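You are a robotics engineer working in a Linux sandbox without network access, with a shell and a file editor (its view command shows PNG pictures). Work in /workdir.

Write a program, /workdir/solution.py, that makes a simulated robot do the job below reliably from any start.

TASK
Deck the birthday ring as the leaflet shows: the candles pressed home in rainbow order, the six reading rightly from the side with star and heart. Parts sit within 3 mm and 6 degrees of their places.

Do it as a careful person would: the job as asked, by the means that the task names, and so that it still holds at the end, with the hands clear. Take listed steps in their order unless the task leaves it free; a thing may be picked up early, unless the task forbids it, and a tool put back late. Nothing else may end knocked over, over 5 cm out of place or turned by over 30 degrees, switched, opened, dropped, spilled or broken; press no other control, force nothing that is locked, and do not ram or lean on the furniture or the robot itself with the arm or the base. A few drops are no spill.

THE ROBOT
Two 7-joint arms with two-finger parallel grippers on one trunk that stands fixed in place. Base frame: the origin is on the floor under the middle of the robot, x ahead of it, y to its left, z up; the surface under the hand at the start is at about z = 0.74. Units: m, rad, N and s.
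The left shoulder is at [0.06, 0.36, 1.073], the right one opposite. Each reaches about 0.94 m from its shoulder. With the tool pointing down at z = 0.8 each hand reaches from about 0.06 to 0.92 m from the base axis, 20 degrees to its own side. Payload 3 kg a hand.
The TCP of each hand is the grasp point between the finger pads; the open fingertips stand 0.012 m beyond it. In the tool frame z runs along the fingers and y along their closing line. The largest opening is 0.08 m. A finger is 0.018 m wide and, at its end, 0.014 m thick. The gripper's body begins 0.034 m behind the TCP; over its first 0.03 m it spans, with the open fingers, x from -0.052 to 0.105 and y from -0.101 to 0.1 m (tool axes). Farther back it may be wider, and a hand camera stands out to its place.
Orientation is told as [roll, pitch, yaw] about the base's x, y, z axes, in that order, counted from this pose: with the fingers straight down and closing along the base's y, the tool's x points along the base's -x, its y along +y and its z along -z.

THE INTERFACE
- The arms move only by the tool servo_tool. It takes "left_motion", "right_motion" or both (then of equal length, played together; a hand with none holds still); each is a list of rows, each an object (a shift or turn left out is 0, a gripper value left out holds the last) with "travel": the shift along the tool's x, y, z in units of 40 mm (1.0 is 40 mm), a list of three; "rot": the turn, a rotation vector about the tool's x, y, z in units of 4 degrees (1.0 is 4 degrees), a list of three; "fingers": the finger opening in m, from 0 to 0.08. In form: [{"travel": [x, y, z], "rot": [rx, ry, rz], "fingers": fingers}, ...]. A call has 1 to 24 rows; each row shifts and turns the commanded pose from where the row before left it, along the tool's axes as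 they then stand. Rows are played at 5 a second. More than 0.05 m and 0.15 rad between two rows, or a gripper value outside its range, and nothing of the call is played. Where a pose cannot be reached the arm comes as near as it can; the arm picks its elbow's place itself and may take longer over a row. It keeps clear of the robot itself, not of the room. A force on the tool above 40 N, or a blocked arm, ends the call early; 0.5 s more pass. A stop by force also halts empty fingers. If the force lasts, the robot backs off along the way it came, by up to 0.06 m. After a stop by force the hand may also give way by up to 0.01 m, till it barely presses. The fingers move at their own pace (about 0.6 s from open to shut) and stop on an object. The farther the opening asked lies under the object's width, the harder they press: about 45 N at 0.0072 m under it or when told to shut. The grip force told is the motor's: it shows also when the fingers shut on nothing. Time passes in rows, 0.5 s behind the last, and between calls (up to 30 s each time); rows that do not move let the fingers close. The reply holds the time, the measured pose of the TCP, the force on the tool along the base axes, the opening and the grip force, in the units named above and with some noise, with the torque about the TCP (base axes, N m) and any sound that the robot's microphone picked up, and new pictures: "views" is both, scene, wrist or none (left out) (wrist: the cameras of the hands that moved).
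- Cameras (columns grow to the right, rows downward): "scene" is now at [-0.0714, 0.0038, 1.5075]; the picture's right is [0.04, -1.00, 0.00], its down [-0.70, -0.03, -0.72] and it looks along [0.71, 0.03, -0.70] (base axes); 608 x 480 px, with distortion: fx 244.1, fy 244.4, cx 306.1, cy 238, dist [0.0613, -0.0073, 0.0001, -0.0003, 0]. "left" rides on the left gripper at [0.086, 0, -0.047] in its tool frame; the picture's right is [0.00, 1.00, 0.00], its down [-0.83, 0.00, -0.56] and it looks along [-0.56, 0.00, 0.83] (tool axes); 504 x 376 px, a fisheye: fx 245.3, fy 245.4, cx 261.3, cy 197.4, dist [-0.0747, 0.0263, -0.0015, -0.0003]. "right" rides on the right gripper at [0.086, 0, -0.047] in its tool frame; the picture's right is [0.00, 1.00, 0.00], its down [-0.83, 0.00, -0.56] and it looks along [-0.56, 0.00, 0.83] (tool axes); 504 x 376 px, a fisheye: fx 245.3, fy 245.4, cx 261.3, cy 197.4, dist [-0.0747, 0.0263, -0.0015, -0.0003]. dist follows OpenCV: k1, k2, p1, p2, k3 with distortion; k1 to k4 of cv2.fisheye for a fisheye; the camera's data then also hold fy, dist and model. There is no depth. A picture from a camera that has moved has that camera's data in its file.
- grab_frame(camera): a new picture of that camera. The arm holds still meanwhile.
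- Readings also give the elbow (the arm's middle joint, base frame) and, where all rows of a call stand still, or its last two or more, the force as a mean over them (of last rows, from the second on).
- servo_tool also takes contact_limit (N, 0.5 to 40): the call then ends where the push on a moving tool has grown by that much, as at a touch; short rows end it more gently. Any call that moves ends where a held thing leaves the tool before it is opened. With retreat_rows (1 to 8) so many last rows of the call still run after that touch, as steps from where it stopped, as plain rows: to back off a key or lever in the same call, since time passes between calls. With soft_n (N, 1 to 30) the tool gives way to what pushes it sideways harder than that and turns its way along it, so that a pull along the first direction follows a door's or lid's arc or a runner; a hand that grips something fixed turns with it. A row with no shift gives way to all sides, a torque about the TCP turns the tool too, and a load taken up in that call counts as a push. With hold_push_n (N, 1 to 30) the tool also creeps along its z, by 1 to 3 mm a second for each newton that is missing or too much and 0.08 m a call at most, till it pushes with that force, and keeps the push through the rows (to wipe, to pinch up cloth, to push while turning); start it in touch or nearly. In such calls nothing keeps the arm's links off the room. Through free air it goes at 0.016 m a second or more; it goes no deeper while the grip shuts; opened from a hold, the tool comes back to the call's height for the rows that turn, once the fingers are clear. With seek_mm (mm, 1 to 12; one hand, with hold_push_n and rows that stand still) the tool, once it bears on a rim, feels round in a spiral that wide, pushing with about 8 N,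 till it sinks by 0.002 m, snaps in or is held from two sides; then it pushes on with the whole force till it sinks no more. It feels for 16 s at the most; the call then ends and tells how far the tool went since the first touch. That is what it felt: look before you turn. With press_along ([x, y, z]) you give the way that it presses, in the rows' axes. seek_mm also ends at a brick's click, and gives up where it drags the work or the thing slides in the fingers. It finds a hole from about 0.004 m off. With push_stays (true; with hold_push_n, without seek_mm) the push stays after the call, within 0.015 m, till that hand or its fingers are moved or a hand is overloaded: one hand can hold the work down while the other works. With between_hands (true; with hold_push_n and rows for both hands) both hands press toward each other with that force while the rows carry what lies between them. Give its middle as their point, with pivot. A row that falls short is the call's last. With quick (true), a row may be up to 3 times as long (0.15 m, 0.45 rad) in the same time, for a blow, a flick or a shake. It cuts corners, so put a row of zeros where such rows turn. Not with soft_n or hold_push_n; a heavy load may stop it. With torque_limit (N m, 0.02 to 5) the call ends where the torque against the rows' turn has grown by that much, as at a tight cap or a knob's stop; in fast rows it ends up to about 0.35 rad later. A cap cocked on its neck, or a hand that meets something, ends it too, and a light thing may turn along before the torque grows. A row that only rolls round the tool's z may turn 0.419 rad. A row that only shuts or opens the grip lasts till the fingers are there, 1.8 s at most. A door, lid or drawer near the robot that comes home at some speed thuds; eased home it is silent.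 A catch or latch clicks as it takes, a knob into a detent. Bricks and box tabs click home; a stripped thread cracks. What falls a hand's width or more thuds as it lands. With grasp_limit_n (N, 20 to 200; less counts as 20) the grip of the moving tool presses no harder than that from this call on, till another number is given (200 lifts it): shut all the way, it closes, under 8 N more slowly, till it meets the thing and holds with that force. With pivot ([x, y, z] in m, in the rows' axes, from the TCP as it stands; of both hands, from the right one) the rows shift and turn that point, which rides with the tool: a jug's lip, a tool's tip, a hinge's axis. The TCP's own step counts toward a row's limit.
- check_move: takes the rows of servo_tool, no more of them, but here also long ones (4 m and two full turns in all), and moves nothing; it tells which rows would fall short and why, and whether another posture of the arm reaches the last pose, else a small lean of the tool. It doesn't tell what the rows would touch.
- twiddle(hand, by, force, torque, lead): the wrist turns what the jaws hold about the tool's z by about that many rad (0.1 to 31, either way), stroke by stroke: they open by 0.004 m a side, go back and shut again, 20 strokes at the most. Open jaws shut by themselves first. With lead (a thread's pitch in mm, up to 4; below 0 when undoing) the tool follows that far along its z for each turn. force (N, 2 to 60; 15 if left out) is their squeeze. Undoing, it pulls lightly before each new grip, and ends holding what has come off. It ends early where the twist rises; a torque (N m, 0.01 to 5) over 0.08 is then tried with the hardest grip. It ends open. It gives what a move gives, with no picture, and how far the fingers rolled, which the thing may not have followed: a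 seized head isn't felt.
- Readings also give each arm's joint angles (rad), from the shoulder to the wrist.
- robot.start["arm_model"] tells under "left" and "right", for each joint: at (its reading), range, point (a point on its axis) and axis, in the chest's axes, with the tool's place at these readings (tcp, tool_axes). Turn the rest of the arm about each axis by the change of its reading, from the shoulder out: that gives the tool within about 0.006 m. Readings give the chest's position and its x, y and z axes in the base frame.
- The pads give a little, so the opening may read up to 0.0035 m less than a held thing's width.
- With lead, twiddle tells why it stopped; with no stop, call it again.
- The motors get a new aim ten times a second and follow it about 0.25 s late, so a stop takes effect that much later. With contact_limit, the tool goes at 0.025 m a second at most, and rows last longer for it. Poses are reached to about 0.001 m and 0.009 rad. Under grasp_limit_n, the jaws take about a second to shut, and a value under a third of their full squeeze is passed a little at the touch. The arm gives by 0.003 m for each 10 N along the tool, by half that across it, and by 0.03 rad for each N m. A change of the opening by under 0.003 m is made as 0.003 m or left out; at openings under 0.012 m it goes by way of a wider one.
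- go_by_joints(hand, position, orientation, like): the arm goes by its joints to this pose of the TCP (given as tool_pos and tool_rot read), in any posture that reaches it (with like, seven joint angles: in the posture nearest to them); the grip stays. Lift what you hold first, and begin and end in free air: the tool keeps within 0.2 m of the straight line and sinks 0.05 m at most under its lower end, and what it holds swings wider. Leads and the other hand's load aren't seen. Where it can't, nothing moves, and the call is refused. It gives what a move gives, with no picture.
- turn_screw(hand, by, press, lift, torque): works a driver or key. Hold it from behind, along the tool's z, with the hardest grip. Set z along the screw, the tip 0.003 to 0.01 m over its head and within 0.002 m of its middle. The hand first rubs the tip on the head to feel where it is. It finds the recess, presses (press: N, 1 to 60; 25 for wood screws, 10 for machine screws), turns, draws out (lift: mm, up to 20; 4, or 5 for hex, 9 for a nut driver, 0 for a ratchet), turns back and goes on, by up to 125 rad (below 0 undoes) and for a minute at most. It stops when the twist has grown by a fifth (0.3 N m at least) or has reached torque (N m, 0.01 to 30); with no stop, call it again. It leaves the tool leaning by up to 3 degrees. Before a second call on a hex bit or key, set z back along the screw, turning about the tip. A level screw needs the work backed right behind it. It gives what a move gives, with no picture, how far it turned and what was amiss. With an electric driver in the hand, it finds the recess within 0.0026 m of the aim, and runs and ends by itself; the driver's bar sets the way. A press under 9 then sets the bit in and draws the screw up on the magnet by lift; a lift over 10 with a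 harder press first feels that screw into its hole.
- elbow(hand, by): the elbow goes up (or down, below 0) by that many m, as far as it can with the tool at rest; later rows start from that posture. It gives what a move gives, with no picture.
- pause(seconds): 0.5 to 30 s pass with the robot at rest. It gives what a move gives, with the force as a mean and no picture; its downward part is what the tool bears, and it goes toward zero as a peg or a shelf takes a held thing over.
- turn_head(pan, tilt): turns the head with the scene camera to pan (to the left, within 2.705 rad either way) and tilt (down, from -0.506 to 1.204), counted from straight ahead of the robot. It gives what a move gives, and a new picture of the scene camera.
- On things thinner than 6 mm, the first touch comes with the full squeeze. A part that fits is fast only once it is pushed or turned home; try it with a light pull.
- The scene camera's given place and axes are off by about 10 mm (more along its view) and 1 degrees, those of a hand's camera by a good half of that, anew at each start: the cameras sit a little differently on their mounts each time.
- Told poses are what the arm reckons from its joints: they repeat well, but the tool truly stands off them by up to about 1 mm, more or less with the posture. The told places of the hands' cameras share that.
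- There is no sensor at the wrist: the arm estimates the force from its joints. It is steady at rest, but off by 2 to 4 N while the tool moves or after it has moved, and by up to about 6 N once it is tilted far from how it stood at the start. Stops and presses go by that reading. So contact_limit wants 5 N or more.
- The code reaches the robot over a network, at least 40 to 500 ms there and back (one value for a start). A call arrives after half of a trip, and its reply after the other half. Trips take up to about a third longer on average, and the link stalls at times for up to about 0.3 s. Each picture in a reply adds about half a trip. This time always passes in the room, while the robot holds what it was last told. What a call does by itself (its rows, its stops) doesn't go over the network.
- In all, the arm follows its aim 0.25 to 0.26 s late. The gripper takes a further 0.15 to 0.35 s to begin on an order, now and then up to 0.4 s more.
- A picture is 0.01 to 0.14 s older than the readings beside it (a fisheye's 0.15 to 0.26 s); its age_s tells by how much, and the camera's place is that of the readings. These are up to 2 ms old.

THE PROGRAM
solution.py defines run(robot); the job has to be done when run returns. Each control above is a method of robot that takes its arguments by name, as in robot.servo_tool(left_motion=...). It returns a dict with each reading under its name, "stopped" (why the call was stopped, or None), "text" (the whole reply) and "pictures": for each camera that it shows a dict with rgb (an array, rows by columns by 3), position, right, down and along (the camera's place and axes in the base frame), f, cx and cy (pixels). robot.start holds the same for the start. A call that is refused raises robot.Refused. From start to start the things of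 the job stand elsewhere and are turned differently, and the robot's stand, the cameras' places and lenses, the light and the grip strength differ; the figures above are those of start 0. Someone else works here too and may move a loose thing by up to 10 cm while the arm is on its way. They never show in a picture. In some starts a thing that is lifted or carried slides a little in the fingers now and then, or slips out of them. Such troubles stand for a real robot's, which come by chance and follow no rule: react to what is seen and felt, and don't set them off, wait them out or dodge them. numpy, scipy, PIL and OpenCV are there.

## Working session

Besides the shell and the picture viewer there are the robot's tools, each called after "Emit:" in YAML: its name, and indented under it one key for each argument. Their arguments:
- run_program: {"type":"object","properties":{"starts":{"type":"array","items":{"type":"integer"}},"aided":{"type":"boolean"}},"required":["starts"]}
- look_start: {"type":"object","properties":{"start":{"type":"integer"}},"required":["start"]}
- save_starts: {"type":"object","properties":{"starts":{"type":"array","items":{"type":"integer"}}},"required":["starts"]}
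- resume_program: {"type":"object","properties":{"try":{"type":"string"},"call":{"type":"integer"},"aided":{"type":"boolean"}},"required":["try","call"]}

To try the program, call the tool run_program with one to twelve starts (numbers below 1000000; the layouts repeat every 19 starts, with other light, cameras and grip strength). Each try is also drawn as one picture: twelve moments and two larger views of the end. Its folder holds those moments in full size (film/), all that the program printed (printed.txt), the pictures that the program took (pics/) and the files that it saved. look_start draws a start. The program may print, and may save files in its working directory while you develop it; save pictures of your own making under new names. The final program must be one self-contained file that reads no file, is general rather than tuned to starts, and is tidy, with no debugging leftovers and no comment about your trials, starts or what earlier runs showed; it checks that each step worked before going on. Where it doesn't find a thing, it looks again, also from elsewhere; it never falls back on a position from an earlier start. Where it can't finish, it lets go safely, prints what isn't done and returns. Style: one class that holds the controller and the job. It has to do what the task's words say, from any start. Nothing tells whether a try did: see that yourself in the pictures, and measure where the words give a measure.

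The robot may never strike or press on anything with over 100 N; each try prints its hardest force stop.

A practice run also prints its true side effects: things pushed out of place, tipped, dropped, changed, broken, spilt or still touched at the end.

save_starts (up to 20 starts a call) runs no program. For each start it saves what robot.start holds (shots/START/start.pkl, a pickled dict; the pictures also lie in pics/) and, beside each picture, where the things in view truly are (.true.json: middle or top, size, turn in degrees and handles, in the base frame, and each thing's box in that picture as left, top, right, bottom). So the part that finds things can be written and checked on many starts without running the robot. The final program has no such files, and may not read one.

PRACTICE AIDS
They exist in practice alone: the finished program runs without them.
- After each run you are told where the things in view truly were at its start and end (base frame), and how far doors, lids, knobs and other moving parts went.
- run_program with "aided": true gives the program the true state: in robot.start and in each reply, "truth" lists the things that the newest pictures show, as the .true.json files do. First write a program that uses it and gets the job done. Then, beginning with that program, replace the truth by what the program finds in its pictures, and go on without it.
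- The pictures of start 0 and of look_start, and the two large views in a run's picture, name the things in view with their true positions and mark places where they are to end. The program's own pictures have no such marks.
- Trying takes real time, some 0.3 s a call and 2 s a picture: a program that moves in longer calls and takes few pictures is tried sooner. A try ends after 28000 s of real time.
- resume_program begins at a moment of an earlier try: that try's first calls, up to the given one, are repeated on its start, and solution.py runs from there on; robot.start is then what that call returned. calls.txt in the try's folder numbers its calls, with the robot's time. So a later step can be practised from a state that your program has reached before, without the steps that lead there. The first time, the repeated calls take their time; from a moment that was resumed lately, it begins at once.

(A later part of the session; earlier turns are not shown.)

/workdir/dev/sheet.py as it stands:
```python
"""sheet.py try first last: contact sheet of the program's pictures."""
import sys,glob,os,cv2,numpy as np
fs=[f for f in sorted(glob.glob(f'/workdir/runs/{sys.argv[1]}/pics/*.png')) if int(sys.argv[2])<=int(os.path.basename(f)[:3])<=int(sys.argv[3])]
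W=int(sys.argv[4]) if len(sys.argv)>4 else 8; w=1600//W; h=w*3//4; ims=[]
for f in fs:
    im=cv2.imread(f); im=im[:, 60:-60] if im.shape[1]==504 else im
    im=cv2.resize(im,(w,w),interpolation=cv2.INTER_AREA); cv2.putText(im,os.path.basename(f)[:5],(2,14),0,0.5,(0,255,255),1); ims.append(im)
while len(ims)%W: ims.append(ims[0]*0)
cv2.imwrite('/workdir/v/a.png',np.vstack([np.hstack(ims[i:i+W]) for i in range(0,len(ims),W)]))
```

View /workdir/v/a.png

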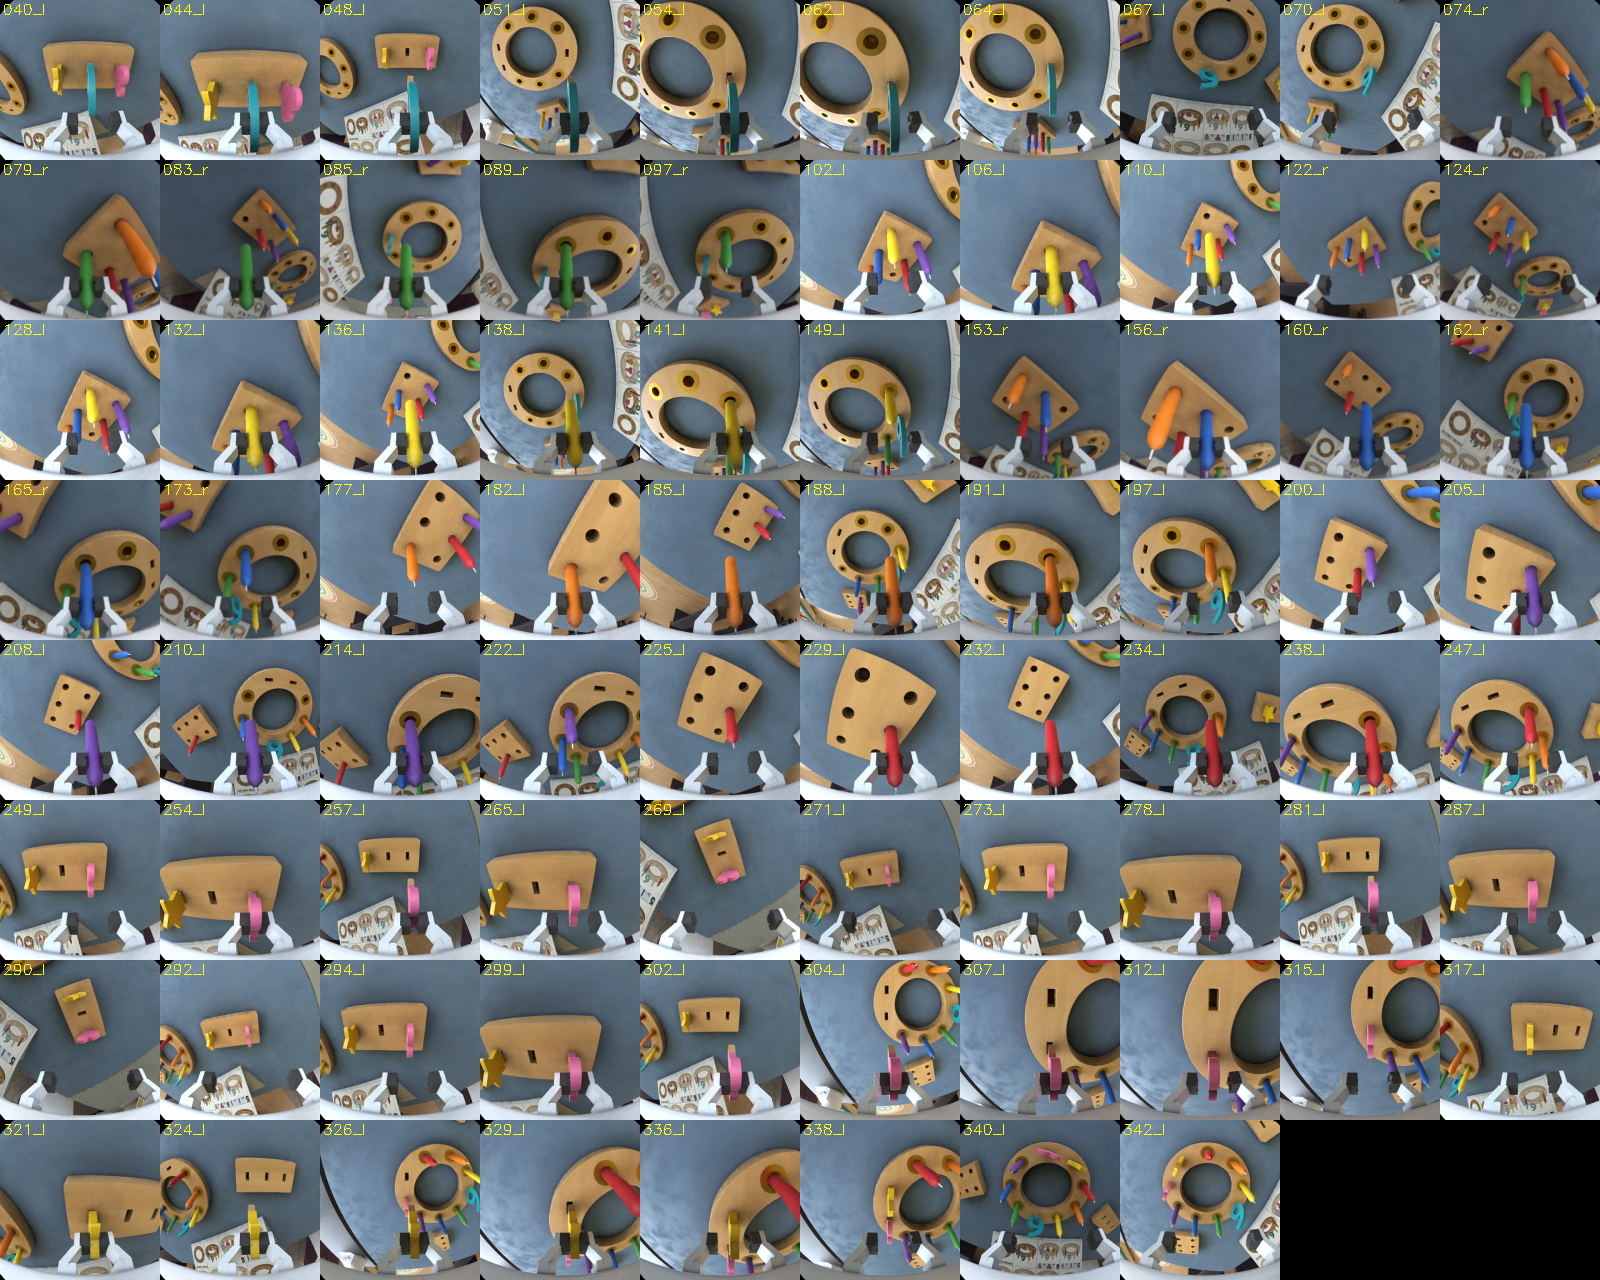

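```bash
cd /workdir; python3 dev/sheet.py 039_start5002 38 400 11; cp v/a.png v/s5002.png; python3 dev/sheet.py 040_start5016 36 400 11; cp v/a.png v/s5016.png; python3 dev/sheet.py 040_start5017 38 400 11; cp v/a.png v/s5017.png; python3 dev/sheet.py 039_start5006 38 400 11; cp v/a.png v/s5006.png; for s in 5011 5014; do echo $s; ls runs/040_start$s/pics | grep png | sed 's/.png//; s/_left/l/; s/_right/r/; s/_scene/s/' | tr '\n' ' '; echo; done
```

```text
5011
000l 000r 000s 004s 007r 009r 012r 015r 017r 020r 025l 027l 030l 033l 035l 038l 041l 046l 050l 053l 056l 062l 064l 068r 073r 077r 079r 083r 090r 093r 096r 100r 102r 106r 114r 116r 120r 123r 126r 129r 136r 138r 143r 146r 148r 152r 159r 161r 164r 168r 170r 173r 181r 183r 187r 190r 192r 196r 204r 208l 214l 217l 219l 222l 227l 229l 231l 235l 238l 240l 243l 247l 252l 254l 256l 258l 
5014
000l 000r 000s 004s 007r 009r 012r 015r 018r 021r 025l 027l 030l 033l 035l 038l 041l 045l 049l 051l 055l 063l 066l 069l 071l 075r 079r 083r 085r 089r 095r 098r 101r 105r 107r 111r 119r 123r 127r 131r 133r 136r 143r 146r 149r 152r 155r 158r 169r 171r 175r 178r 180r 184r 192r 195r 198r 201r 203r 207r 218r 221l 226l 229l 231l 234l 240l 242l 244l 248l 252l 254l 257l 265l 267l 269l 271l 
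```

View /workdir/v/s5002.png

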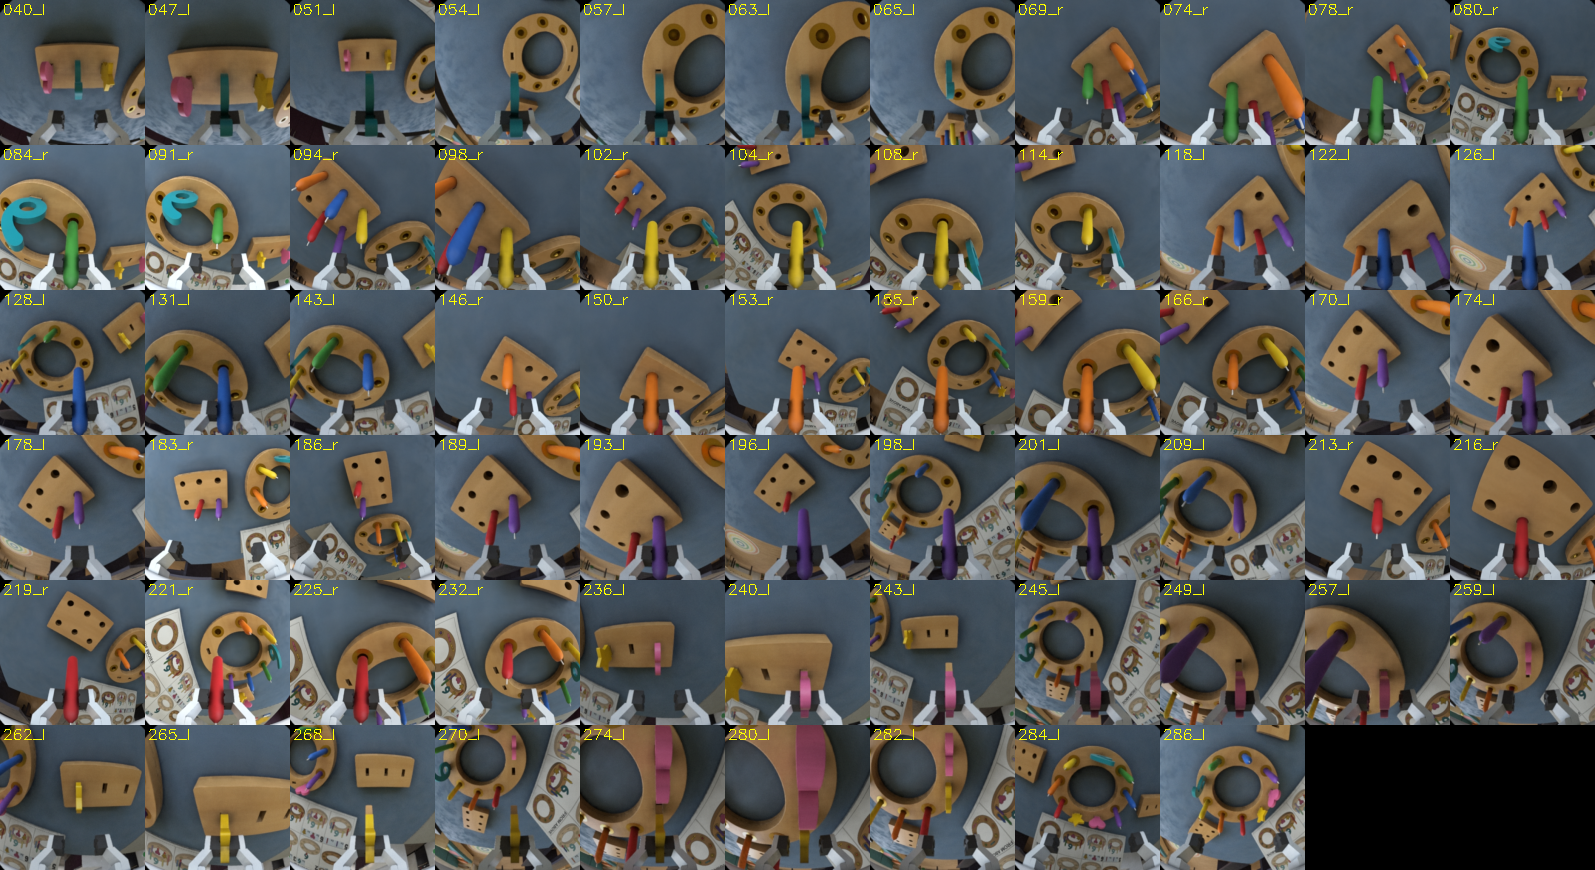

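View /workdir/v/s5016.png

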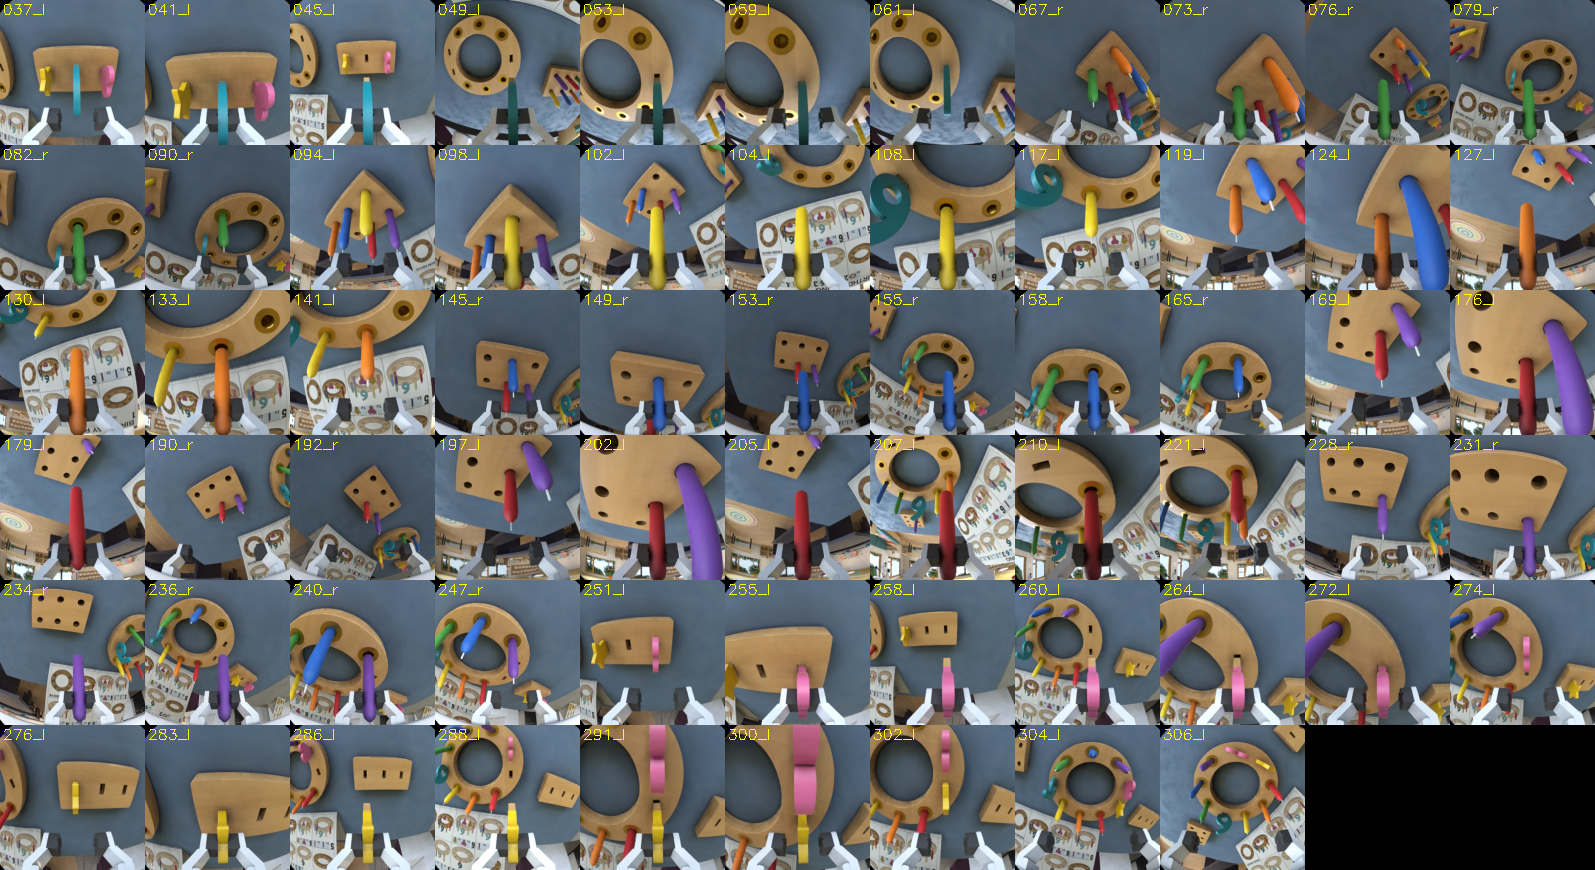

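View /workdir/v/s5017.png

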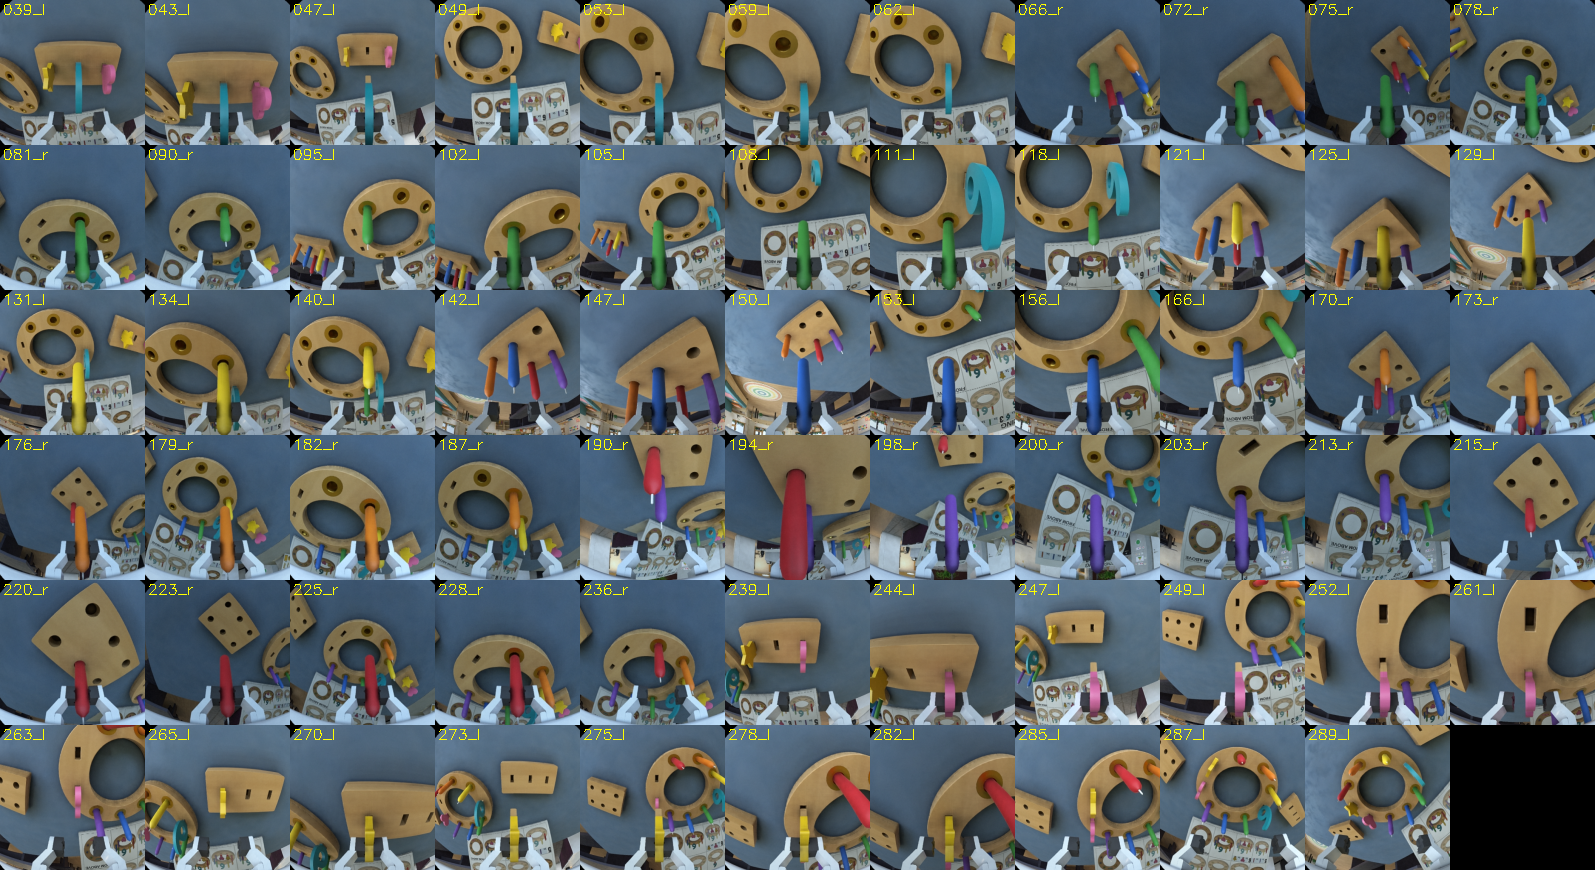

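View /workdir/v/s5006.png

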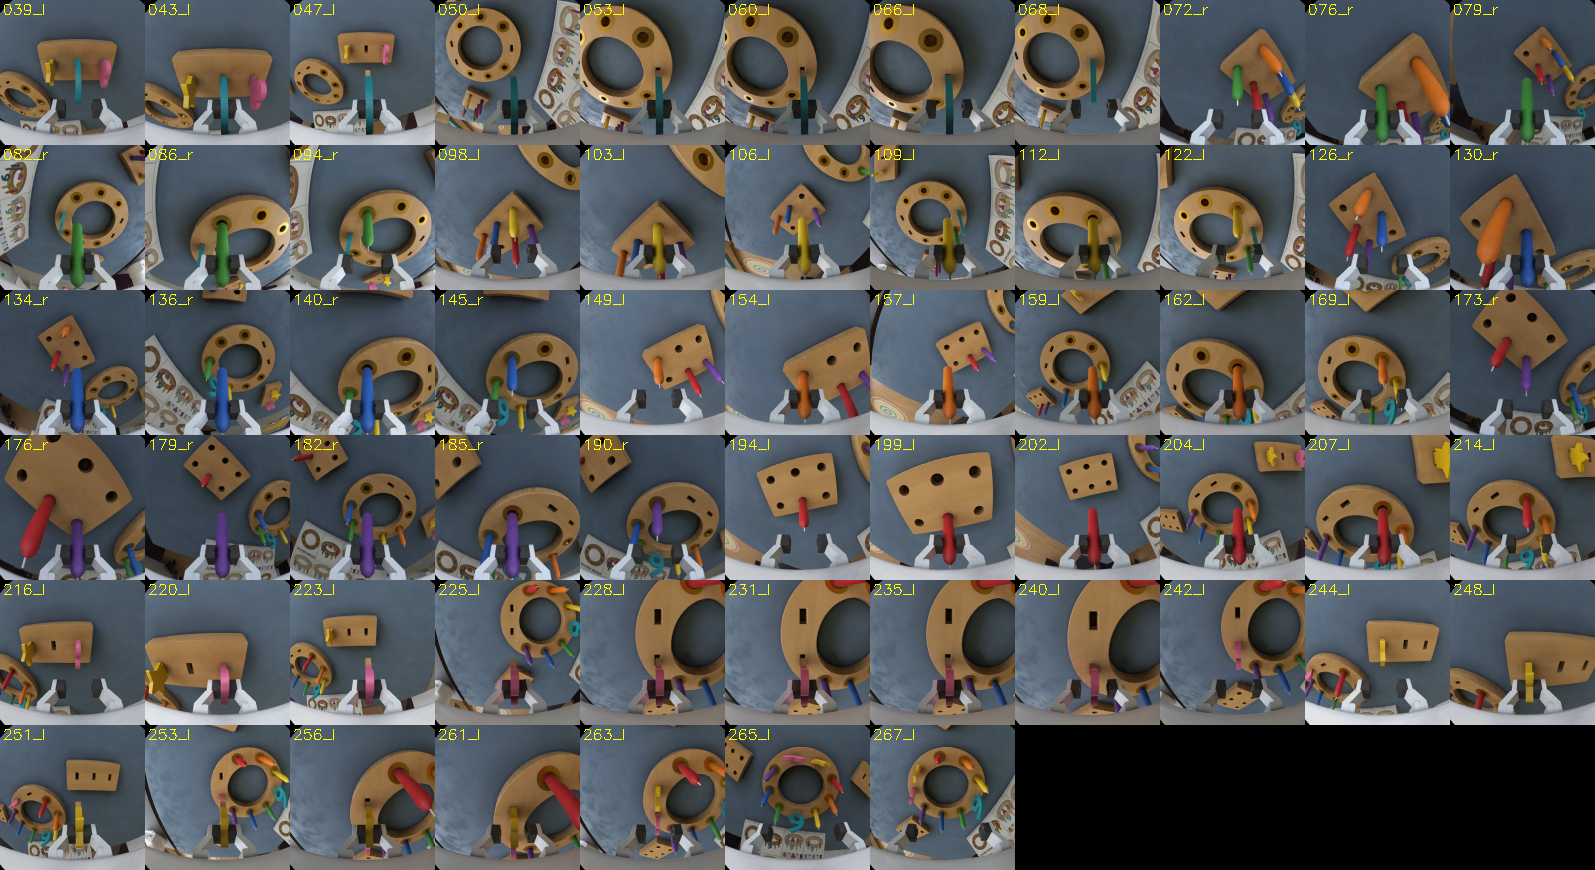

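```bash
cd /workdir; python3 dev/sheet.py 039_start5001 36 92 15; cp v/a.png v/b1.png; python3 dev/sheet.py 040_start5011 208 260 15; cp v/a.png v/b2.png; python3 dev/sheet.py 040_start5014 41 100 15; cp v/a.png v/b3.png; python3 -c "
import cv2,numpy as np
cv2.imwrite('v/a.png',np.vstack([cv2.imread(f'v/b{i}.png') for i in (1,2,3)]))"; md5sum solution.py runs/039_start5000/solution.py runs/040_start5018/solution.py; grep -c "development harness" solution.py; tail -22 solution.py
```

```text
cd3d1ff43e51a9a314e0ef03eff585aa  solution.py
cd3d1ff43e51a9a314e0ef03eff585aa  runs/039_start5000/solution.py
cd3d1ff43e51a9a314e0ef03eff585aa  runs/040_start5018/solution.py
0
        if not astray and not loose:
            print("The ring is decked.")

    def run(self):
        try:
            self.survey()
            for _ in range(3):
                self.deck()
                self.inspect()
                if all(self.is_home(name) for name in PLACES):
                    break
        except (RuntimeError, self.robot.Refused) as trouble:
            print(f"Stopped: {trouble}.")
            if self.holding:
                self.push_down((self.tool @ self.held)[2, 3] - TABLE, 8)
                self.let_go(0.08)
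        self.park()
        self.report()


def run(robot):
    RingDecker(robot).run()
```

View /workdir/v/a.png

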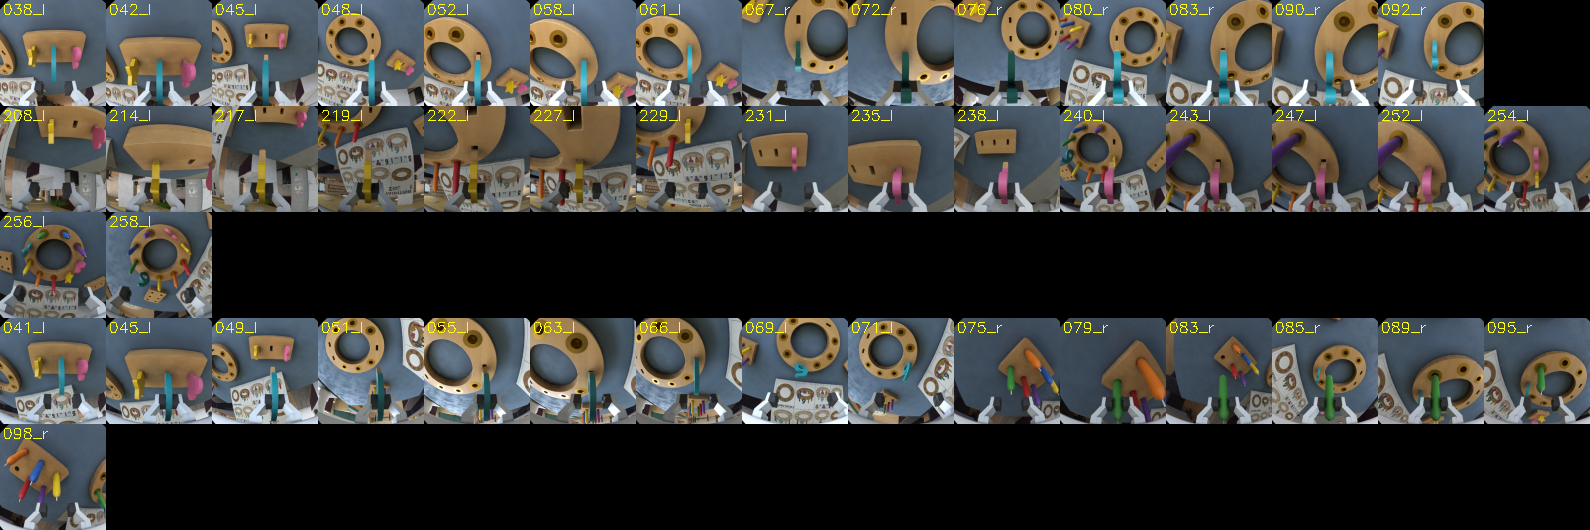

